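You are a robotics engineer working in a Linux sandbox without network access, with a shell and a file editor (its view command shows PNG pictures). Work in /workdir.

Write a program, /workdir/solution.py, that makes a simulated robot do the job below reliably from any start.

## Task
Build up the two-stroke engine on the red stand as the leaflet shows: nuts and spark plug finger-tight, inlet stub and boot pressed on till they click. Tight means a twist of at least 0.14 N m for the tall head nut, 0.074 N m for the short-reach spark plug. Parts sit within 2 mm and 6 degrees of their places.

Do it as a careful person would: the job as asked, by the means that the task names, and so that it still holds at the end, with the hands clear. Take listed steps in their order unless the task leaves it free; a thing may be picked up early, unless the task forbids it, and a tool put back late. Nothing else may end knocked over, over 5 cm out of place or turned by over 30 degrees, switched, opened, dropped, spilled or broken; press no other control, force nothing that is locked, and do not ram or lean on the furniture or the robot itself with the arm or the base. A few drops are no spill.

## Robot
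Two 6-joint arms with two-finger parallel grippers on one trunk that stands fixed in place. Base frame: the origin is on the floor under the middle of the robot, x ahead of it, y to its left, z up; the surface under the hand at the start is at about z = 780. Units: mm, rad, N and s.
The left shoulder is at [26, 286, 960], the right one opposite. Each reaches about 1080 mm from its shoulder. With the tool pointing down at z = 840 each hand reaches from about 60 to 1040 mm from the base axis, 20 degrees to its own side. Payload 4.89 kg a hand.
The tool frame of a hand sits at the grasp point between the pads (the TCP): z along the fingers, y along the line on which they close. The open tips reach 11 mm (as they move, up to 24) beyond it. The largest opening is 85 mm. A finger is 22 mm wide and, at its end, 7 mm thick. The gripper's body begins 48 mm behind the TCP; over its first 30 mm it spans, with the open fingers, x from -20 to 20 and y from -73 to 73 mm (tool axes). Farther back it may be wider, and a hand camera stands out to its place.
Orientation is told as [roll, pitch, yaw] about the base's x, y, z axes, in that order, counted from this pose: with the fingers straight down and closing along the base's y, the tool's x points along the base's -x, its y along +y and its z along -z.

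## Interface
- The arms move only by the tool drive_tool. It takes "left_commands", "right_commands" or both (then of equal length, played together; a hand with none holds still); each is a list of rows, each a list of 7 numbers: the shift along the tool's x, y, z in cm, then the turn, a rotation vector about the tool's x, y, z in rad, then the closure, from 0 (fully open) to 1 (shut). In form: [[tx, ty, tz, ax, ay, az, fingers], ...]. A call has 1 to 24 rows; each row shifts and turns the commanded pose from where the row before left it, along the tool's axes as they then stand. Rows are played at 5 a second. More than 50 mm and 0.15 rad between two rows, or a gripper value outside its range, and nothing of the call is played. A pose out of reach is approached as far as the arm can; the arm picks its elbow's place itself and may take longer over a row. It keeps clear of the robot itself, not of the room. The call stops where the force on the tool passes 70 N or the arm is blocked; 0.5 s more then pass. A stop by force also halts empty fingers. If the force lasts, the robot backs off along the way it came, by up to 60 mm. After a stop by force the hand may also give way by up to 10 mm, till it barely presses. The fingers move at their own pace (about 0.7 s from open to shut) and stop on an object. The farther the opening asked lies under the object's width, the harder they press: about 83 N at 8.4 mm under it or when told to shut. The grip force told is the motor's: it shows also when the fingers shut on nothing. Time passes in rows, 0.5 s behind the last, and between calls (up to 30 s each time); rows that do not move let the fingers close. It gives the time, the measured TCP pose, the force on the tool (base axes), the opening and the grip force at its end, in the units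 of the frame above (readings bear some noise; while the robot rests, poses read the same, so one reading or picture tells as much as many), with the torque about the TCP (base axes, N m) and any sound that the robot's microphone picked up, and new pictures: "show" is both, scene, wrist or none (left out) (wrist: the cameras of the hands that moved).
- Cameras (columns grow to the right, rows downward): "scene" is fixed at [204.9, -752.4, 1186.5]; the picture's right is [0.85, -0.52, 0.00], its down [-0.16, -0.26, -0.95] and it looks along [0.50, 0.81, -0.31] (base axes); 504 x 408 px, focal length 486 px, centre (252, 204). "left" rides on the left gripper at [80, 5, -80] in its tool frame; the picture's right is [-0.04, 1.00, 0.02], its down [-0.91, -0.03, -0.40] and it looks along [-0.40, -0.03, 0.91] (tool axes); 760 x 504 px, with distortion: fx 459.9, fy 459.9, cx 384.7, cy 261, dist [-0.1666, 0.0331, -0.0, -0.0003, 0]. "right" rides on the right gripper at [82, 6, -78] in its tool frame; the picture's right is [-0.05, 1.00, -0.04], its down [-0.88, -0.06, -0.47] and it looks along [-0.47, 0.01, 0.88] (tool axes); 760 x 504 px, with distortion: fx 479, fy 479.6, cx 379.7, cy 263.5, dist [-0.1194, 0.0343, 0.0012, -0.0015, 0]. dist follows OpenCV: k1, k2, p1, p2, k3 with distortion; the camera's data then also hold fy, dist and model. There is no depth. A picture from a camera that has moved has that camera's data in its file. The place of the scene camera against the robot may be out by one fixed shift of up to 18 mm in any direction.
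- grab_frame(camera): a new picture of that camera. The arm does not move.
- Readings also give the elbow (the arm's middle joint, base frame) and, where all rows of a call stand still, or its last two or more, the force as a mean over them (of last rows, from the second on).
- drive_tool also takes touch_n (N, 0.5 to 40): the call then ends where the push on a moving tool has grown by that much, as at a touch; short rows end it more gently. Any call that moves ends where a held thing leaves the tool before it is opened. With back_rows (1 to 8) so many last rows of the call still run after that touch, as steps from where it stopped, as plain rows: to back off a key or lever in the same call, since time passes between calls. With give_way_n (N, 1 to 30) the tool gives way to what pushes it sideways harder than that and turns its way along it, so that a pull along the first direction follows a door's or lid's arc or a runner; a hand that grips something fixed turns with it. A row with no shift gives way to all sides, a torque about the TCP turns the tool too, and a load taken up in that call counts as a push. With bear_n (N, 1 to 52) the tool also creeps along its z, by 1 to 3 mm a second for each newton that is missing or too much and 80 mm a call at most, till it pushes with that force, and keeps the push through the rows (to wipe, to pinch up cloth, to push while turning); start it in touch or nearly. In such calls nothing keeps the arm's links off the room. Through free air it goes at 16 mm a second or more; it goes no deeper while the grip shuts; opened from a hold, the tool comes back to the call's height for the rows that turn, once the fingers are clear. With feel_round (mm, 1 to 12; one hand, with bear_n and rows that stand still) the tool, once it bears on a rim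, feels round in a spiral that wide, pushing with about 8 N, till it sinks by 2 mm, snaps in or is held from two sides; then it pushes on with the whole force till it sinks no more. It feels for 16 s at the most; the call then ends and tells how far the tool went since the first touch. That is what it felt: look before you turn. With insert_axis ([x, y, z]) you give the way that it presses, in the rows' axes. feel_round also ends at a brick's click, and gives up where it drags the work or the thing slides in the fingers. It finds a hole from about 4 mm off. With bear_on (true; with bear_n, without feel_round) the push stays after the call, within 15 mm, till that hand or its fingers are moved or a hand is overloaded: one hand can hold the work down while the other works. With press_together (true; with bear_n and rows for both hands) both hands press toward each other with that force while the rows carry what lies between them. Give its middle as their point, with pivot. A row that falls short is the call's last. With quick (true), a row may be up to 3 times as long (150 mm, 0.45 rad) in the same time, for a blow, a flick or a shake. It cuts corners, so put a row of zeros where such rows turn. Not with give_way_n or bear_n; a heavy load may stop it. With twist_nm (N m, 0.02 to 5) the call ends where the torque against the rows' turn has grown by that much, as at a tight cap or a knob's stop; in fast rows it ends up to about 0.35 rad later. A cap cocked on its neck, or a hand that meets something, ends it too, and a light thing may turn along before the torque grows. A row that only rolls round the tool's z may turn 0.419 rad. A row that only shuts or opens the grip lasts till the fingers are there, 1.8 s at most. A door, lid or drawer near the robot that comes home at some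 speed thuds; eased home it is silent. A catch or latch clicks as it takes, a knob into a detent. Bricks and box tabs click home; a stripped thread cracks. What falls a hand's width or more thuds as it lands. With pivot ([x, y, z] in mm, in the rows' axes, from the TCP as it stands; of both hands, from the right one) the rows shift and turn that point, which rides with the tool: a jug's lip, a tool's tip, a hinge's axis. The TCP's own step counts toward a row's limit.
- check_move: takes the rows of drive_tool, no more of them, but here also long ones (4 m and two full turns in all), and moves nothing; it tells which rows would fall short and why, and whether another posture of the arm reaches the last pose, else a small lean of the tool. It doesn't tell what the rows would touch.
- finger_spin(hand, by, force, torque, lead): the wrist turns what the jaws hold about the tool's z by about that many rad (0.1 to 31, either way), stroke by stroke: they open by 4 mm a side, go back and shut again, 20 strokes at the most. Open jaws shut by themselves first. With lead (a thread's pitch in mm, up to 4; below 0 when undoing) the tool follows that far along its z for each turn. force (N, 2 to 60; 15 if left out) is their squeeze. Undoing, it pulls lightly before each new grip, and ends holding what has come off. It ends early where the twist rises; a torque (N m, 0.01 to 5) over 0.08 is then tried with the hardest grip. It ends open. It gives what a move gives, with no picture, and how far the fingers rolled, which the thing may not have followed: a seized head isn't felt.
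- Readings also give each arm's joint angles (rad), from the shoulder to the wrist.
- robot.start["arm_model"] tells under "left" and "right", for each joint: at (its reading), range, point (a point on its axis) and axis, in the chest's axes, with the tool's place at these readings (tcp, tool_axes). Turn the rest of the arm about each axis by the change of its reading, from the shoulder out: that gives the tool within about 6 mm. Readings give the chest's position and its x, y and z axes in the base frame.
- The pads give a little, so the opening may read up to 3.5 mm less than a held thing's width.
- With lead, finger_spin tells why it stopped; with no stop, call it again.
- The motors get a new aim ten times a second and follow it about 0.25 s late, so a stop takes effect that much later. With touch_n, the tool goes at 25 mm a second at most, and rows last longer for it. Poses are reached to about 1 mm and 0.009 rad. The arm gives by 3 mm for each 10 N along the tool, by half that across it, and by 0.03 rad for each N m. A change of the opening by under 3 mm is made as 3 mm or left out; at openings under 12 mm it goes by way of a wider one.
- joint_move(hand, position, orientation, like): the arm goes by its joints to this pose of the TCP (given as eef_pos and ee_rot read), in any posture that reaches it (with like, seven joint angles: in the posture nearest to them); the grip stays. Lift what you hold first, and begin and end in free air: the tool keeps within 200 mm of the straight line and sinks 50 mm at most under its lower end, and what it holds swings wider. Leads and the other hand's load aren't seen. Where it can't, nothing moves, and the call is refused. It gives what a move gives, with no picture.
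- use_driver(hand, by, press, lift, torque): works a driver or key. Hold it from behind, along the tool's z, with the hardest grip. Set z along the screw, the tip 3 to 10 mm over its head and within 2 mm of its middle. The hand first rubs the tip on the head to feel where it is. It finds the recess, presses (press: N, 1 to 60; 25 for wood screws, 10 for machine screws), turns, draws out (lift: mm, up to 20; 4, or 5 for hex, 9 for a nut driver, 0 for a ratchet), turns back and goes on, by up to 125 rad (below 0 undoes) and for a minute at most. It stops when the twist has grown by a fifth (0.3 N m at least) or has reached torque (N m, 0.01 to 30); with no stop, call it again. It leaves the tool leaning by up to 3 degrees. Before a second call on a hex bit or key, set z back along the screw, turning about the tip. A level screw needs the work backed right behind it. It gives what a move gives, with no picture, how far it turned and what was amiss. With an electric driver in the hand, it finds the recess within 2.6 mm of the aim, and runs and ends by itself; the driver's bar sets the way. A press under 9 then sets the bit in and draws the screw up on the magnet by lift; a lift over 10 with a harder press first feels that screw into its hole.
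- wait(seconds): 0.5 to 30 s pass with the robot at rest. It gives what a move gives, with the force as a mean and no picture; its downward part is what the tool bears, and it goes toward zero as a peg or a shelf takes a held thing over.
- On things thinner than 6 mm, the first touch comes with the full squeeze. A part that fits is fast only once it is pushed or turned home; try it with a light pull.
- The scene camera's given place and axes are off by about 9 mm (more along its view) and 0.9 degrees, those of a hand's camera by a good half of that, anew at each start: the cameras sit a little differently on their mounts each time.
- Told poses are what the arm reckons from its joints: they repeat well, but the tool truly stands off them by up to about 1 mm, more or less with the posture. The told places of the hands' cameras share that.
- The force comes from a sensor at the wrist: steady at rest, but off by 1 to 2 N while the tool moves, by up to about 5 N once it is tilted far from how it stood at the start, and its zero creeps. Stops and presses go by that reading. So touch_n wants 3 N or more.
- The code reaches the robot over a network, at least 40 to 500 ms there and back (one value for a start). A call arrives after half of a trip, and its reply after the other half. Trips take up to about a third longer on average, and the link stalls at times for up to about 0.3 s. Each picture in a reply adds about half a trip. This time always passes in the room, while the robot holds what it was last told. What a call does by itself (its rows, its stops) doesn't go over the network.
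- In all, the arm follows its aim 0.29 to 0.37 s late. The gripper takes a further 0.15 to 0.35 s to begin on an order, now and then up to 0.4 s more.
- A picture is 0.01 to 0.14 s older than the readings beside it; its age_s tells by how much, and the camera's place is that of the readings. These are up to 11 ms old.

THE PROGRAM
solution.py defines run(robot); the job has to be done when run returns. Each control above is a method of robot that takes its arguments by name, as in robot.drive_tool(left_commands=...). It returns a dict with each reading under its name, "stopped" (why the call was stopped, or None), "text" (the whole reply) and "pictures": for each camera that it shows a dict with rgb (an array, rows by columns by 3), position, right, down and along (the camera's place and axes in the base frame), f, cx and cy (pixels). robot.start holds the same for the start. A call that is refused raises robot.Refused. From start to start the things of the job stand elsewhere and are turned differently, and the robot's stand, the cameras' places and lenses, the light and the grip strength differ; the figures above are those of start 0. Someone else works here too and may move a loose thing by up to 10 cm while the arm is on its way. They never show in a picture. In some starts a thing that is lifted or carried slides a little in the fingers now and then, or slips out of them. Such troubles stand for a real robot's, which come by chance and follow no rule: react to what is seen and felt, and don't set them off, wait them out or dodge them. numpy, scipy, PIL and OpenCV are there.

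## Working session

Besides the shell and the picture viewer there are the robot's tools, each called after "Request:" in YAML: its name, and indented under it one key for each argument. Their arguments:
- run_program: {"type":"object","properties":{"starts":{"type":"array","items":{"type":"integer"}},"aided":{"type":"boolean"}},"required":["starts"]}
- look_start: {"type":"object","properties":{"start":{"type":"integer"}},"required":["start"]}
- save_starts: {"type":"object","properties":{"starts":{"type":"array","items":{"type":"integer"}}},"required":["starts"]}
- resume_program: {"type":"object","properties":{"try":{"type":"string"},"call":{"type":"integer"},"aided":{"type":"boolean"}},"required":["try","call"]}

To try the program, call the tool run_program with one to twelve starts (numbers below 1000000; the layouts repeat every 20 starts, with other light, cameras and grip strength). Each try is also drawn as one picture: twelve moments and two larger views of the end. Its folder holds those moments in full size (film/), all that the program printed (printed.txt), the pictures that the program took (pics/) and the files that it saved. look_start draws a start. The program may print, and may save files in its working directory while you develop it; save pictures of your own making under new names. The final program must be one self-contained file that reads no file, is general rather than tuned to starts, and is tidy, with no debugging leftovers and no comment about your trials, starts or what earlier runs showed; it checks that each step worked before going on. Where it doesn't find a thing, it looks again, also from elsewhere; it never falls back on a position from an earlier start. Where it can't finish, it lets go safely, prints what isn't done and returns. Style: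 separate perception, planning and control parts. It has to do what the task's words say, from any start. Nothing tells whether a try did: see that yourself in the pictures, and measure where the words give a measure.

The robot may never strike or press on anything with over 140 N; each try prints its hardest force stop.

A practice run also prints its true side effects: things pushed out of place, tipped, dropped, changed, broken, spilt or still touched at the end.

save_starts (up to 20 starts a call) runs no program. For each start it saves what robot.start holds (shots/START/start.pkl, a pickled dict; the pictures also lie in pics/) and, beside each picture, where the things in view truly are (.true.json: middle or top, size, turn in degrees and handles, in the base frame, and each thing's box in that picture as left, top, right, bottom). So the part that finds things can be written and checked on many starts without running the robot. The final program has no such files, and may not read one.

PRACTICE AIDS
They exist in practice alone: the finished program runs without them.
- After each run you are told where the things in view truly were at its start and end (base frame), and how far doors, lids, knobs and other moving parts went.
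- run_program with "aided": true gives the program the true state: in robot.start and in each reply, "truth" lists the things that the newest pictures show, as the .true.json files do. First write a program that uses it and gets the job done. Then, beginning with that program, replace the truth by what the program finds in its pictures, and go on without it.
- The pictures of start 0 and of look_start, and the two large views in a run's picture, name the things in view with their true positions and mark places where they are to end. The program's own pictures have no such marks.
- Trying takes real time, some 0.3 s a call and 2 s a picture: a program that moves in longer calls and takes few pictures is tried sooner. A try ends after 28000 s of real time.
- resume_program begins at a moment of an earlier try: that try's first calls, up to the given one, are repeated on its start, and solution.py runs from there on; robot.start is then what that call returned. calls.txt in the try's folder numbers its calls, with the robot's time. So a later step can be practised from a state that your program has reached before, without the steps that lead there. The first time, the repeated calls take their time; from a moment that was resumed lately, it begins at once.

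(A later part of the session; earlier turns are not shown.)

```bash
cd /workdir && cat src/f_steps.py src/g_arm.py
```

```text
# =====================================================================================
# Planning: the leaflet's steps, and how to take each part to its seat
# =====================================================================================

@dataclass(eq=False)
class Step:
    """One part to be put on. Heights are those of the part's foot over its seat."""
    kind: Kind
    seat: tuple                 # in the engine's frame
    meets: float                # height at which it meets the stud, spigot or hole that guides it
    rests: float = 0.0          # height at which it stays till it is pressed or turned home
    may_fall: float = 0.0       # how far it may slide down by itself, where the fingers can't follow
    slack: float = 3.0          # height at which it may seem to stand when it has been pressed down again
    pushed: float = 0.0         # force with which it is pushed onto its seat before the fingers let go
    on: Kind = CRANKCASE        # the part that centres it
    pitch: float = 0.0          # of its thread
    torque: float = 0.0         # N m; well over the least that counts as tight
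    clicks: bool = False


STEPS = [
    Step(REED, (INLET[0], 0, 55), 25, may_fall=16, pushed=8),
    Step(STUB, (INLET[0], 0, 84), 11, rests=1.3, on=REED, clicks=True),
    *[Step(DOWEL, (x, y, 87), 103, may_fall=90, pushed=18) for x, y in STUDS[:2]],
    Step(BASE_GASKET, (0, 0, 92), 98, may_fall=40, slack=10),
    Step(BARREL, (0, 0, 80.2), 96.8, pushed=15),
    Step(HEAD_GASKET, (0, 0, 159.2), 30.8, may_fall=12),
    Step(HEAD, (0, 0, 160.4), 29.6),
    *[Step(WASHER, (x, y, 178.4), 11.6, may_fall=9.0) for x, y in STUDS],
    *[Step(NUT, (x, y, 180), 10, rests=5.4, pitch=1.0, torque=0.26) for x, y in STUDS],
    Step(PLUG, (0, 0, 161.3), 10.3, rests=7.4, on=HEAD, pitch=1.25, torque=0.16),
    Step(BOOT, (0, 0, 197.4), 24.9, rests=1.5, on=PLUG, clicks=True),
]


@dataclass(frozen=True)
class Grip:
    """A way to hold a part, told by a spot on its axis (or in its wall) that comes between the pads."""
    width: float
    angle: float                # between the fingers and the axis; the camera is on the low side if above 0
    height: float               # of the spot over the part's foot
    past: float                 # how far the tips go past the spot
    aside: float                # how far the spot lies toward the camera
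    cost: float
    sides: int = 24             # from how many sides round the axis it can be taken
    wall: float = 0.0           # the spot's distance from the axis
    endwise: bool = False       # whether the pads press on the part's two ends
    phase: float = 0.0          # where round the axis the first of its sides is
    scraping: bool = False      # whether the tips' corners scrape a flat thing off the ground; that is a weak hold


def grips(width, angles, heights, pasts, asides=(0,), cost=0.0, wall=0.0, **rest):
    """Every mix of these choices, with the camera on either side. Later choices cost more."""
    found = []
    for choice in product(*map(enumerate, (angles, heights, pasts, asides))):
        ranks, (angle, height, past, aside) = zip(*choice)
        for sign in (1, -1):
            extra = 0.5 * sum(ranks) + 0.3 * (sign * angle < 0)
            found.append(Grip(width, sign * angle, height, past, sign * aside, cost + extra, wall=sign * wall, **rest))


ACROSS = np.pi / 2
GASKET_GRIPS = (grips(76, [0], [0], [3.2], sides=4) + grips(76, [0.25, 0.45], [0], [4], cost=1.5, sides=4)
                + [Grip(76, -1.0, 3.6, 3.3, -8, 3.0, sides=4, scraping=True)])
GRIPS = {
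    REED: grips(21.7, [0], [33], [2.5]) + grips(21.7, [0.6, 1.0], [35], [3.5], [7], 1.0)
    + grips(46, [0, 0.6, 0.9, 1.25, 2.3], [27], [4], [0, 7], 1.5, sides=2)
    + grips(40, [0, 0.6, 0.9, 1.25, 2.3], [27], [4], [0, 7], 1.5, sides=2, phase=ACROSS),
    STUB: grips(30.6, [0], [17, 24], [5], [0, 6]) + grips(30.6, [0.5, 0.85, 1.1], [22], [4], cost=1.0)
    + grips(30.6, [ACROSS, 2.3], [16], [4], cost=2.0) + grips(32, [ACROSS], [16], [0], cost=2.0, endwise=True),
    DOWEL: grips(9.9, [0.5], [10.5, 11.5], [2.5], [4, 7]) + grips(9.9, [0], [9, 12], [3], [0, 7], 1.0)
    + grips(9.9, [1.25, ACROSS], [9], [1.5], cost=1.0) + grips(14, [ACROSS], [7], [1], [0, 7], 2.0, endwise=True),
    BASE_GASKET: GASKET_GRIPS,
    BARREL: grips(24.4, [0], [59], [4], sides=4, wall=29.8) + grips(24.4, [0.3, 0.45], [66], [4], cost=1.5, sides=4, wall=29.8),
    HEAD_GASKET: GASKET_GRIPS,
    HEAD: grips(22.9, [0], [17], [4], sides=2, wall=30.8) + grips(22.9, [0.3, 0.45], [19], [4], cost=1.5, sides=2, wall=30.8),
    WASHER: grips(15, [0], [0], [2], [0, 4, 7]) + [Grip(15, -1.0, 3.6, 3.3, -8, 3.0, scraping=True)],
    NUT: grips(14, [0, 0.5], [14], [5, 2], [0, 7]) + grips(14, [1.25, 1.07], [10, 13, 15.5], [1.5])
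    + grips(14, [ACROSS], [10], [1.5], [0, 8, -8, 13, -13], 1.0) + grips(14, [2.07, 2.3], [7], [1], cost=1.5)
    + grips(20, [ACROSS], [10], [1, -2.5], [0, 7], 1.5, endwise=True),
    PLUG: grips(12.4, [0], [46], [6]) + grips(12.4, [1.07, 0.85, 1.25], [42, 47], [4, 1.5])
    + grips(12.4, [ACROSS], [40], [2], [0, 8], 1.5) + grips(23, [ACROSS], [22], [3], [0, 7, -7], 2.0)
    + grips(61, [ACROSS], [30.5], [3], [0, 7], 3.0, endwise=True),
    BOOT: grips(19, [0], [38], [6]) + grips(19, [1.07, 0.85, 1.25], [33, 37], [4, 1.5])
    + grips(20.6, [ACROSS, 2.07, 2.3], [20, 10, 32], [3], cost=1.5) + grips(44, [ACROSS], [22], [2], [0, 7], 2.0, endwise=True),
}
SQUEEZE = {STUB: 4.5, BOOT: 5, HEAD_GASKET: 3, BARREL: 12, HEAD: 12, REED: 7, DOWEL: 8, WASHER: 7, NUT: 8, PLUG: 8}
PRESSES = {                     # how the fingertips bear on a part's top to press it down
    REED: grips(12, [0], [40], [0]),
    STUB: grips(20, [0], [32], [0]),
    DOWEL: grips(7.2, [0.5, 0.7], [14], [0], [0, -4]),
    BASE_GASKET: grips(52, [0, 0.3], [1.2], [0], sides=4),
    BARREL: grips(44, [0, 0.3], [79], [0], sides=4),
    HEAD_GASKET: grips(46, [0, 0.3], [1.2], [0], sides=4),
    HEAD: grips(46, [0, 0.3], [23.6], [0], sides=4),
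    WASHER: grips(7.5, [0], [1.6], [0]),
    BOOT: grips(0, [0], [44], [0]),
}
CRAMP = {7: 0.0, 4: 0.3, 2.5: 0.8, 1.5: 2.0, 0.5: 5.0, 0: 9.0, -1.5: 20.0}   # cost of having so many mm to spare


@dataclass
class Grasp:
    grip: Grip
    held: Pose                  # the part in the tool's frame
    cost: float
    opening: float = OPEN

    @property
    def width(self):
        return self.grip.width * self.held.scale

    def tool_at(self, part):
        tool = part @ self.held.inverse()
        return Pose(tool.p, tool.R)


@dataclass
class Placing:
    part: Pose
    fall: float                 # how far over that pose the fingers have to let go
    cost: float


@dataclass
class Transfer:
    cost: float = np.inf
    thing: Thing = None
    grasp: Grasp = None
    placing: Placing = None
    to_seat: bool = True


def cheapest(options, default=None):
    return min(options, key=lambda option: option.cost, default=default)


def by_cost(options):
    return sorted(options, key=lambda option: option.cost)


def grasps(thing, choices):
    """The ways to put these grips on the thing from above with the fingers closing about level, the best first."""
    pose, found = thing.pose, []
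    for grip in choices:
        first = heading(pose.R[2]) if grip.sides > 4 else grip.phase
        for k in range(grip.sides):
            R = tool_axes(first + 2 * np.pi * k / grip.sides, grip.angle) @ turn_z(ACROSS * grip.endwise)
            _, closing, down = (pose.R @ R)[2]
            if abs(closing) < 0.36 and down < (-0.4 if grip.scraping else -0.6):
                spot = (UP * grip.height + grip.wall * R[:, 1]) * pose.scale
                tool = Pose(spot - R @ [grip.aside, 0, tip_reach(grip.width * pose.scale) - grip.past], R)
                cost = grip.cost + 12 * abs(closing) + 3 * (1 + down) * grip.endwise
                found.append(Grasp(grip, replace(tool.inverse(), scale=pose.scale), cost))
    return by_cost(found)


def with_room(grasp, thing, linkage, relief, gaps=(8, 4)):
    """The grasp with the opening that fits where the thing lies, and what that costs; None if there is no room."""
    tool, found = grasp.tool_at(thing.pose), []
    if linkage.reaches(tool) and linkage.reaches(tool.shifted(UP * 40)):
        shut = arm_points(linkage, tool, grasp.width)
        for gap, extra in zip(gaps, (0.0, 0.8)):
            opening = min(grasp.width + gap, OPEN)
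            points = arm_points(linkage, tool, opening)
            for margin, cramp in CRAMP.items():
                if relief.rise(points, margin) < 0.6 and relief.rise(shut, min(margin, 0)) < 0.6:
                    found.append(replace(grasp, opening=opening, cost=grasp.cost + extra + cramp + linkage.strain(tool)))
                    break
    return cheapest(found)


def placings(grasp, poses, may_fall, linkage, relief):
    """Those of the poses to which the part can be taken when it is held so."""
    for pose in poses:
        tool = grasp.tool_at(pose)
        above = tool.shifted(UP * (relief.heights(pose.p[None], 40)[0] + 15 - pose.p[2]))
        if linkage.reaches(tool) and linkage.reaches(above):
            points = arm_points(linkage, tool, min(grasp.width + 7, OPEN))
            least = max(0.0, relief.rise(arm_points(linkage, tool, grasp.width)))
            strain = linkage.strain(above) + 10 * max(0.0, tool.axis[2] + 0.4)
            for margin in (7, 4, 2.5, 1.5):
                fall = max(least, relief.rise(points, margin))
                if fall <= may_fall + 0.6:
                    yield Placing(pose, fall, CRAMP[margin] + 0.12 * fall + strain)


def following(tool, before, after):
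    """The tool's pose for a thing that turns out to lie otherwise."""
    R = rolled_like(before.kind, after.pose, before.pose).R @ before.pose.R.T
    return Pose(after.middle + R @ (tool.p - before.middle), R @ tool.R)


def turned_about(pose, middle, count):
    """The pose, turned in so many even steps about the upright through a point."""
    turns = [turn_z(2 * np.pi * k / count) for k in range(count)]
    return [Pose(middle - R @ middle, R) @ pose for R in turns]


def bracing(bench, linkage, point, way, busy):
    """A pose in which shut fingers hold the tray down against a push at a point, clear of the `busy` places."""
    tray, busy = bench.boards[TRAY].pose, KDTree(busy)
    relief = bench.relief(tray.p, 1.0)
    spots = tray(grid(UP * BOARD_Z, 96, 6))
    spots = spots[(relief.heights(spots, 13) < spots[:, 2] + 0.5) & (norm(spots - point) > 130)]
    for spot in sorted(spots, key=lambda spot: norm(np.cross(spot - point, way)) + 0.3 * norm(spot - point)):
        patch = Thing(TRAY, Pose(spot))
        for grasp in grasps(patch, grips(0, [0.3, 0.55], [5.5], [0], sides=12)):
            tool = grasp.tool_at(patch.pose)
            points = arm_points(linkage, tool, 0)
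            if linkage.reaches(tool) and relief.rise(points, 2.5) < 0.6:
                if all(np.isinf(busy.query(points + UP * z, distance_upper_bound=30)[0]).all() for z in (0, 60, 120)):
                    return tool


class Planner:
    """Chooses, for one step and one arm, which thing to take, how, and where to."""

    def __init__(self, bench, step, linkage, failed=()):
        self.bench, self.step, self.linkage, self.failed = bench, step, linkage, failed
        seat = bench.seat(step).shifted(UP * step.rests * bench.engine.scale)
        self.seats = turned_about(seat, seat.p, step.kind.folds or 24)
        self.relief = bench.relief(seat.p, 0.5)
        self._placings = {}

    def grasps(self, thing):
        """The ways to take the thing; grips that have failed in this step count as worse."""
        return by_cost(replace(grasp, cost=grasp.cost + 1.5 * self.failed.count(grasp.grip))
                       for grasp in grasps(thing, GRIPS[thing.kind]))

    def pressing(self):
        """How to put the fingertips on the seated part; None if there is no room for that."""
        part = Thing(self.step.kind, self.bench.seat(self.step).shifted(UP * 2))
        options = (with_room(grasp, part, self.linkage, self.relief, (0,)) for grasp in grasps(part, PRESSES[part.kind]))
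        return cheapest(filter(None, options))

    def placing(self, grasp):
        return cheapest(placings(grasp, self.seats, self.step.may_fall * self.bench.engine.scale, self.linkage, self.relief))

    def direct(self, thing, relief):
        """The best way to take the thing straight to its seat."""
        best = Transfer()
        for grasp in self.grasps(thing):
            key = (grasp.grip, tuple(grasp.held.R[0].round(2)) if thing.kind.folds else None)
            if grasp.cost >= best.cost:
                break
            if key not in self._placings:
                self._placings[key] = not grasp.grip.scraping and self.placing(grasp)
            placing = self._placings[key]
            grasp = placing and grasp.cost + placing.cost < best.cost and with_room(grasp, thing, self.linkage, relief)
            if grasp and grasp.cost + placing.cost < best.cost:
                best = Transfer(grasp.cost + placing.cost, thing, grasp)
        return replace(best, placing=self.placing(best.grasp)) if best.grasp else best

    def detour(self, thing):
        """The best way to move the thing to a free spot, from which it is easier to take."""
        kind, relief = thing.kind, self.bench.relief(thing.middle, 0.5, thing)
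        options = by_cost(filter(None, (with_room(grasp, thing, self.linkage, relief) for grasp in self.grasps(thing))))
        tilt = min(np.radians(kind.tilts), key=lambda tilt: abs(tilt - min(thing.pose.tilt, ACROSS)))
        moves, spots = [], self.bench.free_perches(thing) if kind in PERCHES else self.bench.free_spots(thing, 3)
        for grasp, (spot, crowding) in product(options[:3], spots):
            side = grasp.held.R[2] if grasp.grip.angle else -thing.pose.R[2]
            rest = resting(kind, turn_y(tilt) @ turn_z(-heading(side)), thing.pose.scale).shifted(spot)
            ways = [cheapest(placings(grasp, [pose], 1.5, self.linkage, relief)) for pose in turned_about(rest, spot, 8)]
            moves += [Transfer(2.0 + grasp.cost + crowding + way.cost, thing, grasp, way, False) for way in ways if way]
        moves = by_cost(moves)[:16]
        if kind is self.step.kind:
            for move in moves:
                move.cost += self.direct(Thing(kind, move.placing.part), relief).cost
        return cheapest([Transfer(), *moves])

    def choose(self):
        things = self.bench.of_kind(self.step.kind)
        best = cheapest([self.direct(thing, self.bench.relief(thing.middle, 0.5, thing)) for thing in things], Transfer())
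        for thing in things:
            if best.cost > 5 and thing.kind not in (BARREL, HEAD):
                best = cheapest([best, self.detour(thing)])
        for thing, other in product(things, self.bench.loose):
            if best.cost > 7 and 0 < norm(other.middle - thing.middle) < 70 and len(other.kind.tilts) > 1:
                best = cheapest([best, self.clearing(thing, other)])
        return best

    def clearing(self, thing, other):
        """Moves another thing out of the way of the one that is wanted."""
        freed = self.direct(thing, self.bench.relief(thing.middle, 0.5, thing, other))
        if freed.cost > 4.5:
            return Transfer()
        detour = self.detour(other)
        return replace(detour, cost=detour.cost + freed.cost)


# =====================================================================================
# Control: one arm
# =====================================================================================

class Setback(Exception):
    """Something did not go as planned; it may be tried again."""


class Arm:
    def __init__(self, robot, side):
        self.robot, self.side = robot, side
        self.mount = Mount()
        self.linkage = Linkage(robot.start["arm_model"][side], robot.start["chest position"])
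        self.reply = robot.start
        self.asked_width = min(self.width, OPEN)
        self.clicked = False        # whether a click has been heard
        self.emptied = False        # whether a held thing has left the fingers
        view = View(robot.start["pictures"][side], self.mount)
        self.camera, self.focal = self.pose.inverse() @ view.pose, view.focal[0]

    def reading(self, name):
        return np.array(self.reply[f"{self.side}_{name}"], float)

    @property
    def pose(self):
        R = Rotation.from_euler("xyz", self.reading("ee_rot")).as_matrix() @ FINGERS_DOWN
        return Pose(self.reading("eef_pos"), R)

    @property
    def width(self):
        return float(self.reading("width"))

    @property
    def squeeze(self):
        return float(self.reading("finger_force"))

    @property
    def closure(self):
        return 1 - self.asked_width / OPEN

    def rows(self, start, goal, step=45.0, angle=0.14):
        """Rows that carry the tool along a straight line."""
        spin, shift = turn_vector(start.R.T @ goal.R), goal.p - start.p
        count = int(np.ceil(max(norm(shift) / step, norm(spin) / angle, 1)))
        return [[*((start.R @ turn(spin * k / count)).T @ shift / count / 10), *(spin / count), self.closure]
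                for k in range(count)]

    def steps(self, shifts):
        """Rows that shift the tool by so much each, in the base's axes."""
        return [[*(shift @ self.pose.R / 10), 0, 0, 0, self.closure] for shift in shifts]

    def still(self, count):
        return self.steps(np.zeros((count, 3)))

    def drive(self, rows, **options):
        """Plays the rows. Returns why they were stopped, or None."""
        for first in range(0, len(rows), 24):
            commands = np.array(rows[first:first + 24], float).tolist()
            self.reply = self.robot.drive_tool(**{f"{self.side}_commands": commands}, **options)
            self.clicked |= bool(re.search(r"heard:.*(snap|click)", self.reply["text"]))
            stopped = self.reply["stopped"]
            if stopped and "left the tool" in stopped:
                self.reply = self.robot.wait(seconds=1.5)   # rubber that gives in the grip only seems to have left
                self.emptied |= self.squeeze < 6
            if stopped:
                return stopped

    def move(self, goal, step=45.0, **options):
        return self.drive(self.rows(self.pose, goal, step), **options)

    def rise(self, by, step=25.0, **options):
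        return self.move(self.pose.shifted(UP * by), step, **options)

    def settle(self, goal):
        """Goes to a pose close by, as exactly as the arm can."""
        for _ in range(4):
            self.move(goal, 15.0)
            miss = goal.p - self.pose.p
            if norm(miss[:2]) < 0.35 and abs(miss[2]) < 1:
                return
        if norm(miss) > 2.5:
            raise Setback("the hand does not get to its place")

    def swing(self, goals, step=45.0):
        """Moves through free air, turning the hand the way that its last joint allows. Returns why it was stopped."""
        rows, at = [], self.pose
        for goal in goals:
            if norm(goal.p - at.p) + 100 * norm(turn_vector(goal.R.T @ at.R)) > 1 or goal is goals[-1]:
                for pose in self.linkage.between(at, goal, step):
                    rows += self.rows(at, pose, 49.0, 0.148)
                    at = pose
                rows += self.still(1)
        return self.drive(rows)

    def jiggle(self, radius):
        """Circles twice on the level."""
        ring = [turn_z(angle)[:, 0] * radius for angle in np.arange(16) * np.pi / 4]
        self.drive(self.steps(np.diff(ring, axis=0, prepend=0, append=0)))

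    def press(self, force, **options):
        """Bears straight down with this force."""
        self.drive(self.still(5), bear_n=force, insert_axis=(-UP @ self.pose.R).tolist(), **options)

    def roll(self, angle, lead=0.0, step=0.41, **options):
        """Turns about the tool's own axis, advancing by `lead` for each turn."""
        count = int(np.ceil(abs(angle) / step + 1e-6))
        row = [0, 0, lead * angle / (2 * np.pi) / count / 10, 0, 0, angle / count, self.closure]
        return self.drive([row] * count, **options)

    def grip(self, width):
        self.asked_width = float(np.clip(width, 0, OPEN))
        self.drive(self.still(1))

    def grip_lightly(self, width, force):
        """Closes on a thing a little further each time, till the pads bear on it with about this force."""
        asked, least, most = width + 0.6, 0.6 * force, 1.55 * force
        for _ in range(40):
            self.grip(asked)
            if least < self.squeeze < most:
                return
            asked, most = (asked + 0.25, most * 1.15) if self.squeeze > least else (asked - 0.2, most)
            if asked < width - 3:
                break
            self.grip(asked + 5)
        raise Setback("the fingers get no light hold")

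    def tighten(self, pitch, torque):
        """Turns what is between the fingers till it resists with this torque. Returns whether it did."""
        self.reply = self.robot.finger_spin(hand=self.side, by=4.0, force=25, torque=torque, lead=pitch)
        self.asked_width = min(self.width, OPEN)
        return "torque asked" in (self.reply["stopped"] or "")

    def picture(self):
        view = View(self.robot.grab_frame(camera=self.side)["pictures"][self.side], self.mount)
        mask_hand(view, self.pose, self.width)
        return view
```

```bash
cd /workdir && cat dev/dbg.py dev/x2.py dev/x3.py; cat dev/all.sh dev/two.sh; cat dev/t7.py; cat dev/ed.py
```

```text
# ---- development helpers
import pickle, time
np.set_printoptions(precision=2,suppress=True,linewidth=200)
LOG=[]; STATE={}
def T3(p): return (p.p,p.R,p.scale)
def ps(p): return '%s y%.1f t%.1f'%(p.p,np.degrees(p.yaw),np.degrees(p.tilt))
def wrapf(owner,name,after,before=None):
    g=globals(); f=g[name] if owner is None else getattr(owner,name)
    def w(*a,**k):
        b=before(*a,**k) if before else None
        r=f(*a,**k); after(r,b,*a,**k); return r
    if owner is None: g[name]=w
    else: setattr(owner,name,w)
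def mark(views,tag,kind,pose,score=0):
    for v in views: v.log['fits'].append((tag,kind,T3(pose),score))
def _pic(v,b,a):
    v.log=dict(side=a.side,tool=(a.pose.p,a.pose.R),width=a.width,fits=[],tag='',t=a.reply['time_s'],step=STATE.get('step',-1),truth=STATE.get('truth')); LOG.append(v.log)
wrapf(Arm,'picture',_pic)
def _drive(r,b,a,rows,**k):
    if k or r:
        h=re.search(r'heard:.*',a.reply['text'])
        print('      %.0f %s d%s F%s Tz%.2f w%.1f/%.0f %s %s'%(a.reply['time_s'],','.join('%s%g'%(n[:2],x) for n,x in k.items() if n!='insert_axis'),(a.pose.p-b).round(1),a.reading('force'),a.reading('wrist_torque')[2],a.width,a.squeeze,'STOP' if r and ('changed by' in r or 'grew by' in r) else (r or '').split('): ')[-1][:70],h.group(0) if h else ''))
    elif 'heard:' in a.reply['text']: print('      %.0f'%a.reply['time_s'],re.search(r'heard:.*',a.reply['text']).group(0))
wrapf(Arm,'drive',_drive,lambda a,*x,**k:a.pose.p)
wrapf(Arm,'tighten',lambda r,b,a,*x:print('    tighten',r,a.reply.get('fingers rolled'),a.reply['stopped'] if not r else ''))
wrapf(Arm,'grip_lightly',lambda r,b,a,w,*x:print('    light w %.1f asked %.1f reads %.1f f %.1f'%(w,a.asked_width,a.width,a.squeeze)))
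wrapf(Arm,'grip',lambda r,b,a,w:STATE.setdefault('gl',[]).append('%.1f:%.1f'%(w,a.squeeze)) if w>66 and a.squeeze>.5 else 0)
wrapf(Arm,'grip_lightly',lambda *a:print('    levels',*STATE.pop('gl',[])))
wrapf(None,'calibrate',lambda r,b,V:print('  cal',len(V),len(r[0]),'%.2f'%r[1],V[0].mount.error.p,turn_vector(V[0].mount.error.R)*1000))
wrapf(None,'measure_engine',lambda r,b,g,V,x:print('  engine %.2f'%r.score,ps(r.pose),'s %.4f'%r.pose.scale))
def _search(r,b,s,w,c,re_,V,*x):
    print('  search',' '.join('%s%.0f'%(t.kind.name[:2],t.score*100) for t in r))
    for t in r: mark(V,'search',t.kind.name,t.pose,t.score)
wrapf(Bench,'search',_search)
def _again(r,b,t,v,c): print('    again #%d %.2f'%(len(LOG)-1,r.score),r.middle-t.middle,'%.0f deg'%np.degrees(norm(turn_vector(r.pose.R@t.pose.R.T)))); mark([v],'again',t.kind.name,r.pose,r.score)
wrapf(None,'look_again',_again)
def _fing(r,b,k,h,tool,u,v,*x):
    a=STATE['f'].arm; print('    hand #%d %.2f'%(len(LOG)-1,r.score),r.middle-h(k.middle),np.degrees(turn_vector(r.pose.R@h.R.T)).round(1),'w%.1f/%.0f'%(a.width,a.squeeze)); mark([v],'hand',k.name,tool@r.pose,r.score)
wrapf(None,'in_fingers',_fing)
def _foll(r,b,s,V,about,*x,**k): print('    follow %.2f'%r,s.engine(b.inverse()(about))-about,'%.2f'%np.degrees(s.engine.yaw-b.yaw)); mark(V,'follow','engine',s.engine)
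wrapf(Bench,'follow_engine',_foll,lambda s,*a,**k:s.engine)
def _seat(r,b,s,st,V): print('    seat #%d %.2f'%(len(LOG)-1,r.score),ps(s.seat(st).inverse()@r.pose)); mark(V,'seat',st.kind.name,r.pose,r.score)
wrapf(Bench,'on_seat',_seat)
def _choose(t,b,p):
    if t.thing: g=t.grasp.grip; print('    plan %s %s %.1f/%.1f a%.2f h%g p%g s%g%s open %.1f fall %.1f'%('seat' if t.to_seat else 'DETOUR '+t.thing.kind.name,t.thing.middle.round(),t.cost,t.grasp.cost,g.angle,g.height,g.past,g.aside,' E'*g.endwise,t.grasp.opening-t.grasp.width,t.placing.fall))
wrapf(Planner,'choose',_choose)
wrapf(Fitter,'lower',lambda r,b,f,st,home,m,fall,*x:print('    lower aim',b,'left %.1f meets %.1f fall %.1f'%(r,m,fall)),lambda f,st,home,*x:(f.arm.pose.p-home.p)[:2])
wrapf(None,'exhaust_side',lambda r,b,t,V:print('  exhaust',len(V),'%.0f lead %.0f'%(np.degrees(r[0].yaw),r[1]),[x['yaw'] for x in STATE.get('truth') or [] if x['name'][:4]=='finn']))
def dump(f):
    b=f.bench
    return dict(engine=T3(b.engine),fitted=[(STEPS.index(s),T3(p)) for s,p in b.fitted.items()],boards=[(t.kind.name,T3(t.pose)) for t in b.boards.values()],loose=[(t.kind.name,T3(t.pose)) for t in b.loose],side=f.arm.side,mounts={k:T3(a.mount.error) for k,a in f.arms.items()},call=STATE['calls'],model=STATE['model'])
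def save():
    f=STATE['f']; pickle.dump(dict(log=LOG,states=STATE['states'],mounts={k:T3(a.mount.error) for k,a in f.arms.items()}),open('log.pkl','wb'))
def _carry(f,st):
    STATE['step']=k=STEPS.index(st); STATE['states'][k]=dump(f); save()
    print('STEP',k,st.kind.name,'t %.0f call %d real %.0f'%(f.arm.reply['time_s'],STATE['calls'],time.time()-STATE['t0']))
    if k>=globals().get('STOP_AT',99): raise Unfinished('dev stop')
wrapf(None,'carry_out',lambda *a:0,_carry)
wrapf(Fitter,'__init__',lambda r,b,f,robot:STATE.update(f=f))
class Spy:
    def __init__(s,r): s._r=r; s.start=r.start; s.Refused=r.Refused
    def __getattr__(s,n):
        def f(**k):
            STATE['calls']+=1; r=getattr(s._r,n)(**k)
            if n=='grab_frame': STATE['truth']=r.get('truth')
            return r
        return f
_run=run
def run(robot):
    STATE.update(calls=0,states={},t0=time.time())
    R=globals().get('RESUME')
    if R:
        K={k.name:k for k in list(globals().values()) if isinstance(k,Kind)}; P=lambda t:Pose(np.array(t[0]),np.array(t[1]),t[2])
        robot.start['arm_model']=R['model']; robot.start['pictures']={s:robot.grab_frame(camera=s)['pictures'][s] for s in ('left','right')}; STATE['calls']=R['call']+2
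        def survey(f):
            f.bench=b=Bench(P(R['engine'])); b.fitted={STEPS[i]:P(p) for i,p in R['fitted']}; b.boards={K[n]:Thing(K[n],P(p)) for n,p in R['boards']}; b.loose=[Thing(K[n],P(p),.6) for n,p in R['loose']]; f.arm=f.arms[R['side']]
            for k,a in f.arms.items(): a.mount.error=P(R['mounts'][k])
        Scout.survey=survey
        co=carry_out; globals()['carry_out']=lambda f,st:st in f.bench.fitted or co(f,st)
    STATE['model']=robot.start['arm_model']
    try: _run(Spy(robot))
    except Exception as e:
        import traceback; print(traceback.format_exc()); STATE['step']='%s Error %r'%(STATE.get('step'),e)
    finally: save(); print(' '*2200+'\nEND real %.0f step %s'%(time.time()-STATE['t0'],STATE.get('step')))
STOP_AT=99

# experiment: forced drops; the nuts are put on but not run down
STOP_AT=99
PDROP=(.25,.25,.3,.3,.5,.25,.5,.3,.35,.35,.35,.35,.3,.3,.3,.3,.5,.5)
def true(n): print('    TRUE',[(t['name'][:4],t['centre'],t['foot_top_z']) for t in STATE.get('truth') or [] if t['name'].startswith(n)])
DROP={}
_drv=Arm.drive
def drive(a,rows,**k):
    f=STATE['f']; st=STATE.get('step')
    if f.load and not k and len(rows)>8 and DROP.get(st) and max(norm(np.array(rows)[:,:3]))>1.2:
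        n=int(DROP.pop(st)*len(rows)); rows=[list(r) for r in rows[:n+3]]
        for r in rows[n:]: r[6]=max(0,1-(f.load.grasp.width+5)/85)
        _drv(a,rows); _drv(a,a.still(4)); print('  FORCED DROP',f.load.thing.kind.name,a.pose.p.round(),'engine',f.bench.engine.inverse()(a.pose.p).round()); a.emptied=True
        return 'the held thing left the tool'
    return _drv(a,rows,**k)
Arm.drive=drive
_co=carry_out
TN={REED:'reed',STUB:'rubb',DOWEL:'holl',BASE_GASKET:'gree',BARREL:'finn',HEAD_GASKET:'copp',HEAD:'cyli',WASHER:'head w',NUT:'tall',PLUG:'shor',BOOT:'spar'}
def carry_out(f,st):
    try: _co(f,st)
    except Unfinished as e:
        if 'dev stop' in str(e) or st.kind in (BARREL,HEAD,PLUG): true(TN[st.kind]); raise
        print('  GIVEN UP',e); true(TN[st.kind]); f.free_hand(); f.astray=None
_haunts=Scout.haunts; Scout.haunts=lambda s,k:_haunts(s,k)[:4]
_screw=Fitter.screw_home; Fitter.screw_home=lambda f,st,h:None if st.kind is NUT else _screw(f,st,h)
_insp=Scout.inspect
def inspect(f,st,e):
    o=_insp(f,st,e)
    return replace(o,p=at_height(o.p,0)) if o is not None and st.kind is NUT else o
Scout.inspect=inspect
_main=_run
def _run(robot):
    rng=np.random.default_rng(int(sum(robot.start["left_eef_pos"])*10))
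    for k,p in enumerate(PDROP):
        if rng.random()<p: DROP[k]=rng.uniform(.15,.9)
    return _main(robot)
#!/bin/bash
export OMP_NUM_THREADS=1 OPENBLAS_NUM_THREADS=1; cd /workdir/dev
python3 $1 0 1 2 3 4 5 6 7 8 9 > /tmp/a 2>&1 &  python3 $1 10 11 12 13 14 15 16 17 18 19 > /tmp/b 2>&1; wait; cat /tmp/a /tmp/b
#!/bin/bash
export OMP_NUM_THREADS=1 OPENBLAS_NUM_THREADS=1; cd /workdir/dev
python3 $1 0 > /tmp/a 2>&1 &  python3 $1 1 > /tmp/b 2>&1; wait; cat /tmp/a /tmp/b
from data import *
MODEL=pickle.load(open('cal/model.pkl','rb'))
N={'reed':REED,'gree':BASE_GASKET,'finn':BARREL,'copp':HEAD_GASKET,'cyli':HEAD,'holl':DOWEL,'head':WASHER,'rubb':STUB,'tall':NUT}
LK={k:Linkage(MODEL[k],np.array([0,0,960.])) for k in MODEL}
for s in map(int,sys.argv[1:]):
    V,T=survey(s); t0=time.time(); E,Y=[Pose(*x) for x in pickle.load(open(f'cal/w{s}.pkl','rb'))]
    b=Bench(E); B=[v for v in V if v.side=='right' and v.tag=='board']
    if os.environ.get('FIND'):
        b.boards[TRAY]=b.find_tray(E.p+[-40,-265,0],B[:1]+B[3:4]); b.boards[TRAY]=refine(TRAY,b.boards[TRAY].pose,B,rise=0,tilt=0)
        b.loose=b.search({REED:1,STUB:1,DOWEL:2,WASHER:4,NUT:4,PLUG:1,BOOT:1},b.boards[TRAY].pose.p,210,B)
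        b.loose+=b.search({BASE_GASKET:1,HEAD_GASKET:1,BARREL:1,HEAD:1},E.p+[-30,260,9],(240,170),[v for v in V if v.side=='left' and v.tag=='board'])
        F=b.loose+[b.boards[TRAY]]
        pickle.dump([(f.kind.name,f.pose.p,f.pose.R,f.pose.scale,f.score) for f in F],open(f'cal/f{s}.pkl','wb'))
        o=[]
        for k in [TRAY,REED,STUB,DOWEL,WASHER,NUT,PLUG,BOOT,BASE_GASKET,HEAD_GASKET,BARREL,HEAD]:
            o.append(k.name[:2].upper())
            for f in F:
                if f.kind is k:
                    d=min([norm(np.array(t['centre'])-f.middle) for t in T if N.get(t['name'][:4]) is k]+[999])
                    o.append('%.0f'%(f.score*100)+('' if d<8 or d==999 else '?'))
        print(s,' '.join(o),'t %.0f'%(time.time()-t0),flush=True); continue
    F=[Thing(KINDS[n],Pose(p,R,k),c) for n,p,R,k,c in pickle.load(open(f'cal/f{s}.pkl','rb'))]
    b.boards[TRAY]=F.pop(); b.loose=F; b.place_rack(); o=[]
    for st in STEPS:
        lk=LK['left' if st.kind.radius>40 else 'right']
        for k in range(4):
            t=Planner(b,st,lk).choose()
            if t.to_seat: break
            t.thing.pose=t.placing.part; g=t.grasp.grip; o.append('(%s %.1f/%.1f a%.1f%s)'%(t.thing.kind.name[:2],t.cost,t.grasp.cost,g.angle,'E'*g.endwise))
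        if st.kind in PRESSES and not Planner(b,st,lk).pressing(): o.append("nopress:"+st.kind.name[:6])
        b.fitted[st]=Pose(np.array(st.seat,float))
        if t.thing: b.loose.remove(t.thing); g=t.grasp
        if t.cost>3 or (st.kind.radius>40 and g.grip.angle): o.append(st.kind.name[:6]+('[%.1f/%.1f f%.0f a%.2f]'%(t.cost,g.cost,t.placing.fall,g.grip.angle) if t.thing else '[NONE]'))
    print(s,' '.join(o),'t %.0f'%(time.time()-t0),flush=True)
def sub(f,*pairs):
    p='/workdir/'+f; s=open(p).read()
    for a,b in zip(pairs[::2],pairs[1::2]):
        assert s.count(a)==1,(f,s.count(a),a)
        s=s.replace(a,b)
    open(p,'w').write(s)
def cut(f,a,b,new):
    """replace from the start of a up to (not including) b; b=None: to the end"""
    p='/workdir/'+f; s=open(p).read(); assert s.count(a)==1,(f,s.count(a),a)
    i=s.index(a); j=s.index(b,i+1) if b else len(s)
    open(p,'w').write(s[:i]+new+s[j:])
```

```bash
cd /workdir && time dev/all.sh t7.py; cat src/d_fit.py src/f_room.py
```

```text
0 dowel[NONE] t 9
1 head g[2.4/1.7 f5 a0.25] (nu 4.9/2.1 a-2.1) (bo 4.1/1.8 a-1.6) t 15
2 nut[3.5/3.5 f0 a1.07] (nu 4.9/2.2 a1.6E) (nu 4.3/1.7 a2.1) t 17
3 (nu 4.9/2.2 a-1.6E) (nu 4.1/1.3 a1.6) t 14
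4 (nu 4.5/1.8 a1.6E) (bo 4.3/2.1 a1.6E) t 15
5 (nu 4.9/2.2 a-1.6E) t 11
6 (nu 4.5/1.8 a1.6E) (nu 4.5/1.9 a1.6E) (bo 4.0/1.9 a1.6) t 17
7 (wa 6.9/3.4 a-1.0) (nu 4.9/2.1 a1.6E) (nu 5.0/2.3 a1.6E) boot[3.8/3.8 f0 a1.07] t 17
8  t 9
9 dowel[NONE] nut[3.2/3.2 f0 a1.07] t 13
10 (re 6.5/3.0 a1.2) (nu 4.3/1.6 a2.1) (nu 4.7/2.1 a-1.6E) (nu 3.6/1.1 a1.6) t 18
11 (nu 5.0/2.3 a2.1) (nu 6.4/3.6 a1.6) t 16
12 dowel[4.4/0.5 f29 a0.50] (nu 4.8/1.9 a2.1) (nu 4.7/2.0 a1.6) (nu 3.7/1.0 a1.6) (bo 4.2/1.9 a1.6) t 18
13 head g[2.4/1.7 f5 a0.25] (nu 4.9/2.3 a1.6E) (nu 6.0/3.2 a1.6E) t 16
14 head g[2.4/1.8 f5 a-0.25] (bo 4.1/2.0 a1.6E) t 12
15 (nu 5.4/2.7 a1.6E) boot[3.6/3.6 f0 a1.07] t 11
16 (do 4.6/1.9 a0.0) (nu 5.0/2.3 a1.6E) (nu 16.6/14.0 a1.6) t 19
17 base g[4.5/0.0 f10 a0.00] barrel[2.4/2.4 f0 a0.30] (he 8.0/3.5 a-1.0) head g[2.2/1.5 f5 a0.25] head[1.9/1.6 f0 a0.30] nut[3.3/3.3 f0 a1.07] t 11
18 (nu 4.8/2.0 a1.6E) (sp 5.1/3.0 a1.6E) t 13
19 nut[3.8/3.8 f0 a1.07] t 10
# =====================================================================================
# Perception: laying shapes over pictures
# =====================================================================================

def covered(points, view, covers):
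    """Which of the points are hidden behind the covers, each a shape with its pose."""
    hidden = np.zeros(len(points), bool)
    for body, place in covers:
        inside = place.inverse()
        hidden |= body.hides(inside(points), inside(view.pose.p))
    return hidden


def visible_edges(shape, pose, view, covers=()):
    """The shape's edge points in a view: places on the shape, pixels and normals in the picture."""
    points, tangents = shape.outline_from(pose.inverse()(view.pose.p))
    pixels = view.project(pose(points))
    step = view.project(pose(points + 0.5 * tangents)) - pixels
    keep = view.sees(pixels) & (norm(step) > 0.05 * view.focal[0] / norm(pose.p - view.pose.p))
    keep &= ~covered(pose(points), view, covers)
    return points[keep], pixels[keep], unit(step[keep])[:, ::-1] * [1, -1]


def edge_offsets(view, pixels, normals, reach):
    """For each point, the distance along its normal to the most fitting edge, and how clear that is (0 to 1)."""
    steps = np.arange(-reach - 1, reach + 1.01, 0.5)
    line = pixels[:, None] + steps[None, :, None] * normals[:, None]
    along = (normals[:, ::-1] * [1, -1])[:, None]
    before, at, after = (sample(view.tones, line + k * along) for k in (-1, 0, 1))
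    mean = (before + at + after) / 3
    across = np.sum((mean[:, 2:] - mean[:, :-2]) ** 2, 2)
    askew = np.sum((after - before) ** 2, 2)[:, 1:-1] / 4
    slope = np.sqrt(np.maximum(across - 3 * askew, 0))
    peak = (slope[:, 1:-1] >= slope[:, :-2]) & (slope[:, 1:-1] > slope[:, 2:])
    clarity = peak * slope[:, 1:-1] ** 2 / (slope[:, 1:-1] ** 2 + 0.04 ** 2)
    best = np.argmax(clarity * slope[:, 1:-1] ** 0.3 * np.exp(-0.5 * (steps[2:-2] / reach) ** 2), 1)
    rows = np.arange(len(best))
    a, b, c = (np.sqrt(across[rows, best + k]) for k in range(3))
    return steps[best + 2] + 0.5 * np.clip((c - a) / (2 * (2 * b - a - c) + 1e-9), -1, 1), clarity[rows, best]


def edge_scores(shape, pose, views, covers=()):
    """For each visible point on the shape's edges, how well (0 to 1) the pictures bear it out."""
    scores = [np.zeros(8)]
    for view in views:
        _, pixels, normals = visible_edges(shape, pose, view, covers)
        if len(pixels):
            sharpness = max(0.9, 0.35 * view.focal[0] / norm(pose.p - view.pose.p))
            offsets, clarity = edge_offsets(view, pixels, normals, round(2 * sharpness))
            scores.append(clarity * np.exp(-0.5 * (offsets / sharpness) ** 2))
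    return np.concatenate(scores)


def support(shape, pose, views, covers=()):
    return float(edge_scores(shape, pose, views, covers).mean())


def likeness(kind, pose, views, covers=()):
    """How well (0 to 1) the colour seen there suits the kind."""
    points = pose(kind.middle + 0.8 * (kind.shape.skin[::3] - kind.middle))
    pixels = [view.project(points) for view in views]
    colours = np.vstack([sample(view.rgb, at)[view.sees(at) & ~covered(points, view, covers)]
                         for view, at in zip(views, pixels)])
    if not len(colours):
        return 0.0
    r, g, b = np.median(colours, 0)
    tint = np.array([r - g, (r + g) / 2 - b]) / ((r + g + b) / 3 + 10)
    tint = unit(tint) * min(norm(tint), max(norm(kind.tint), 0.75))
    return float(np.exp(-(norm(tint - kind.tint) / (0.42 + 0.3 * norm(kind.tint))) ** 4))


def nudged(pose, x, about):
    """The pose shifted by x[:3], and turned by x[3:6] and scaled by exp(x[6]) about a point of its own."""
    R, scale = turn(x[3:6]) @ pose.R, pose.scale * np.exp(x[6])
    return Pose(pose(about) + x[:3] - R @ about * scale, R, scale)


def leeway(shift, spin, size=0.0, axes=np.eye(3)):
    """How far a guessed pose may be off: along three axes, about them, and in its scale."""
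    return block_diag(axes * shift, axes * spin, size)


def fit(shape, guess, views, doubt, covers=(), reaches=(6, 4, 3, 2, 2), about=None):
    """Moves the shape from a guessed pose onto the pictures' edges, within the leeway `doubt`."""
    about = shape.edges[:, 0].mean(0) if about is None else about
    x = np.zeros(7)
    for reach in reaches:
        pose = nudged(guess, doubt @ x, about)
        slopes, offsets, weights = [np.zeros((1, 7))], [[0.0]], [[0.0]]
        for view in views:
            points, pixels, normals = visible_edges(shape, pose, view, covers)
            if len(points):
                offset, clarity = edge_offsets(view, pixels, normals, reach)
                world = pose(points)
                pull = np.einsum("knj,nj->nk", view.project(world + 0.1 * np.eye(3)[:, None]) - pixels, normals) / 0.1
                arm = world - pose(about)
                slopes.append(np.c_[pull, np.cross(arm, pull), np.sum(arm * pull, 1)])
                offsets.append(offset)
                weights.append(clarity)
        slopes, offsets, weights = np.vstack(slopes) @ doubt, np.concatenate(offsets), np.concatenate(weights)
        step = np.zeros(7)
        for softness in np.array([1.0, 0.6, 0.4, 0.3, 0.25]) * reach:
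            weighted = slopes.T * (weights / (1 + ((offsets - slopes @ step) / softness) ** 2) ** 2)
            step = np.linalg.solve(weighted @ slopes + 4 * np.eye(7), weighted @ offsets - 4 * x)
        x += step
    return nudged(guess, doubt @ x, about)


# =====================================================================================
# Planning: room for the hand
# =====================================================================================

class Relief:
    """The heights of all that stands on the bench, on a square grid round a centre."""

    def __init__(self, table_z, bodies, centre, cell, known=None, cells=1200):
        self.cell, self.origin = cell, centre[:2] - cell * cells / 2
        heights = np.full((cells, cells), table_z, np.float32)
        for corners in sorted((pose(c) for shape, pose in bodies for c in shape.corners), key=lambda c: c[:, 2].max()):
            self._fill(heights, corners, corners[:, 2].max())
        if known is not None:
            # Away from the ground that has been looked over, tall things may stand.
            away = cv2.distanceTransform(self._fill(np.ones((cells, cells), np.uint8), known, 0), cv2.DIST_L2, 3)
            heights = np.maximum(heights, np.float32(table_z) + np.clip(2 * (away * cell - 90), 0, 300))
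        self._grown = {0: heights}

    def _fill(self, image, points, value):
        outline = np.round((points[:, :2] - self.origin) / self.cell * 16).astype(np.int32)
        return cv2.fillConvexPoly(image, cv2.convexHull(outline), float(value), shift=4)

    def heights(self, points, margin=0):
        """The height under each point, with every outline grown (or shrunk) by the margin."""
        if margin not in self._grown:
            size = 2 * round(abs(margin) / self.cell) + 1
            form = cv2.MORPH_ELLIPSE if size < 60 else cv2.MORPH_RECT
            reshape = cv2.dilate if margin > 0 else cv2.erode
            self._grown[margin] = reshape(self._grown[0], cv2.getStructuringElement(form, (size, size)))
        heights = self._grown[margin]
        columns, rows = np.clip(np.round((points[:, :2] - self.origin) / self.cell), 0, len(heights) - 1).astype(int).T
        return heights[rows, columns]

    def rise(self, points, margin=0):
        """How far the points would have to be raised to be clear."""
        return float(np.max(self.heights(points, margin) - points[:, 2]))


def box_points(low, high, spacing):
    points = np.array(list(product(*(np.linspace(a, b, int((b - a) / spacing) + 2) for a, b in zip(low, high)))))
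    return points[(np.isclose(points, low) | np.isclose(points, high)).any(1)]


@lru_cache(maxsize=None)
def hand_points(width):
    """Points on the gripper and its camera, in the tool's frame."""
    finger = np.vstack([box_points((-half, near, back), (half, far, tip), spacing)
                        for (half, near, far, back, tip), spacing in zip(finger_boxes(width), (2, 2.5, 4, 4))])
    bevel = np.abs(finger[:, 0]) + finger[:, 2] > tip_reach(width) + 9.4
    link = np.linspace((width / 2 + 31, tip_reach(width) - 47), (62 + 7 * width / OPEN, -61 - 27 * width / OPEN), 14)
    finger = np.vstack([finger[~bevel], [(x, y, z) for x in range(-14, 15, 4) for y, z in link]])
    body = [np.c_[disc(78, sides=60), np.full(60, z)] for z in range(-80, -200, -8)]
    return np.vstack([finger, finger * [1, -1, 1], *body, box_points((40, -22, -120), (66, 22, -92), 4),
                      box_points((64, -24, -115), (108, 28, -66), 4)])


def arm_points(linkage, pose, width):
    return np.vstack([pose(hand_points(round(width))), linkage.knuckles(pose)])


def route(linkage, relief, start, goal, width, carried):
    """Poses that lead up, across and down to the goal, well over all that stands in between."""
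    level = 18 + max(pose.p[2] + relief.rise(np.vstack([arm_points(linkage, pose, width), pose(carried)]), 16)
                     for pose in [start, *linkage.between(start, goal, 15.0)])
    return [pose.shifted(UP * max(0.0, level - pose.p[2])) for pose in (start, goal)] + [goal]


def viewpoints(linkage, relief, camera, target, distance, angles):
    """Free tool poses that turn the camera on the target, one for each pair of a yaw and a lean that can be had."""
    outward = heading(target - linkage.base)
    for yaw, lean in angles:
        R = tool_axes(outward + yaw, lean)
        for factor in (1.0, 1.12, 1.25, 1.4):
            pose = Pose(target - R @ camera(unit([0, -0.12, 1]) * distance * factor), R)
            if linkage.reaches(pose) and relief.rise(arm_points(linkage, pose, OPEN), 16) < -10:
                yield pose
                break


real	2m28.678s
user	4m42.012s
sys	0m4.674s
```

```bash
cd /workdir && sed -n '/^class Kind/,$p' src/c_shapes.py; cat dev/odd.sh dev/st.sh
```

```text
class Kind:
    """What the things of one sort look like, and how they may be found."""
    name: str
    shape: Shape
    tint: tuple                 # redness and yellowness
    step: float                 # how finely it has to be searched for
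    sure: float                 # score from which it counts as found
    folds: int = 0              # into how many like sectors it parts round its axis; 0 if it is round
    tilts: tuple = (0,)         # degrees from upright at which it can rest
    perches: tuple = (0,)       # heights over the ground at which it rests
    twists: tuple = ()          # degrees round its axis that leave it looking nearly the same
    two_ended: bool = False     # whether it looks nearly the same end for end

    @cached_property
    def height(self):
        return self.shape.skin[:, 2].max()

    @cached_property
    def radius(self):
        return norm(self.shape.skin[:, :2]).max()

    @property
    def middle(self):
        return UP * self.height / 2


GREY, BRASS, WOOD = (0.02, 0.06), (0.2, 0.62), (0.2, 0.42)
CRANKCASE = Kind("crankcase", crankcase_shape(), GREY, 9, 0.5, 1)
TRAY = Kind("tray", tray_shape(), WOOD, 9, 0.45, 2, twists=(180,))
RACK = Kind("rack", rack_shape(), WOOD, 9, 0.45, 1)
REED = Kind("reed block", reed_shape(), GREY, 5, 0.5, 2, (0, 54, 72, 180), twists=(90,))
STUB = Kind("inlet stub", stub_shape(), (0.07, 0.13), 4, 0.5, 0, (0, 90), two_ended=True)
DOWEL = Kind("dowel", tube_shape(9.7, 6.4, 14, 1.2), BRASS, 2.5, 0.48, 0, (0, 90))
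BASE_GASKET = Kind("base gasket", plate_shape(76, 10, 1.2, 10.6, 49), (-0.38, 0.11), 6, 0.55, 4, perches=(5, 24))
BARREL = Kind("barrel", barrel_shape(), GREY, 6, 0.5, 1, perches=(0, 9), twists=(90, 180, 270))
HEAD_GASKET = Kind("head gasket", plate_shape(76, 10, 1.2, 7, 41.5), (0.55, 0.62), 6, 0.55, 4, perches=(5, 24))
HEAD = Kind("head", head_shape(), GREY, 5, 0.42, 2, perches=(5, 20), twists=(90,))
WASHER = Kind("washer", Shape(1.2).solid(disc(15), 0, 1.6, "top").mark(disc(6.8), 1.6), GREY, 3, 0.55, perches=(0, 9))
NUT = Kind("nut", nut_shape(), BRASS, 3, 0.4, 0, (0, 91.5), twists=(30,), two_ended=True)
PLUG = Kind("spark plug", plug_shape(), GREY, 4, 0.38, 0, (0, 90), twists=(30,), two_ended=True)
BOOT = Kind("boot", boot_shape(), (1.45, 0.55), 4, 0.42, 0, (0, 90), two_ended=True)
PERCHES = {WASHER: (TRAY, [FLAT_PEG, *WASHER_POSTS]), BASE_GASKET: (RACK, [(0, 0, 24)]), HEAD_GASKET: (RACK, [(-135, 0, 24)])}


@dataclass(eq=False)
class Thing:
    kind: Kind
    pose: Pose
    score: float = 0.0          # how well the pictures bear it out

    @property
    def middle(self):
        return self.pose(self.kind.middle)

    @property
    def skin(self):
        return self.pose(self.kind.shape.skin)

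    @property
    def sureness(self):
        return self.score / self.kind.sure


OPEN = 85.0


def tip_reach(width):
    """How far the fingertips stand out beyond the TCP at this opening."""
    return np.interp(width, [0, 8, 15, 30, 50, 70, 85], [23.8, 24.2, 24.2, 23.4, 20.7, 16.2, 10.6])


def finger_boxes(width):
    """The finger on the tool's +y side, as boxes of (half width, y from, y to, z from, z to)."""
    face, tip = width / 2, tip_reach(width)
    return [(11, face, face + 7.5, tip - 38, tip), (8, face + 7, face + 14, tip - 38, tip - 4),
            (14, face + 3, face + 31, tip - 62, tip - 38), (20, 0, face + 31, -78, -48)]


def mask_hand(view, tool, width):
    """Marks the part of the picture that the fingers cover."""
    for half, near, far, back, tip in finger_boxes(width)[:3]:
        corners = np.array([(x, y, z) for x in (-half, half) for y in (near, far) for z in (back, tip)])
        for side in (1, -1):
            pixels = view.project(tool(corners * [1, side, 1]))
            cv2.fillConvexPoly(view.free, cv2.convexHull(pixels.round().astype(np.int32)), 0)
    view.free = cv2.erode(view.free, np.ones((7, 7)))


#!/bin/bash
# the non-routine lines of runs
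for d in /workdir/runs/$1; do echo "== $(basename $d)"; awk '/^STEP/{s=$2} /^  [a-zA-Z]/&&!/^  (engine|cal|search|exhaust|File)/||/thud|crack|DETOUR|^Stopped|Error|left the tool|fe[0-9]/{sub(/^ +/,""); print s": "substr($0,1,'${2:-80}')}' $d/printed.txt | uniq -c | head -${3:-30} | sed 's/^ *1 //'; done
#!/bin/bash
# st.sh RUN step [lines]: the log of one step
awk '/^STEP/{on=($2=='$2')} on' /workdir/runs/$1/printed.txt | sed 's/^ *//; s/  */ /g' | cut -c1-${4:-125} | head -${3:-40}
```

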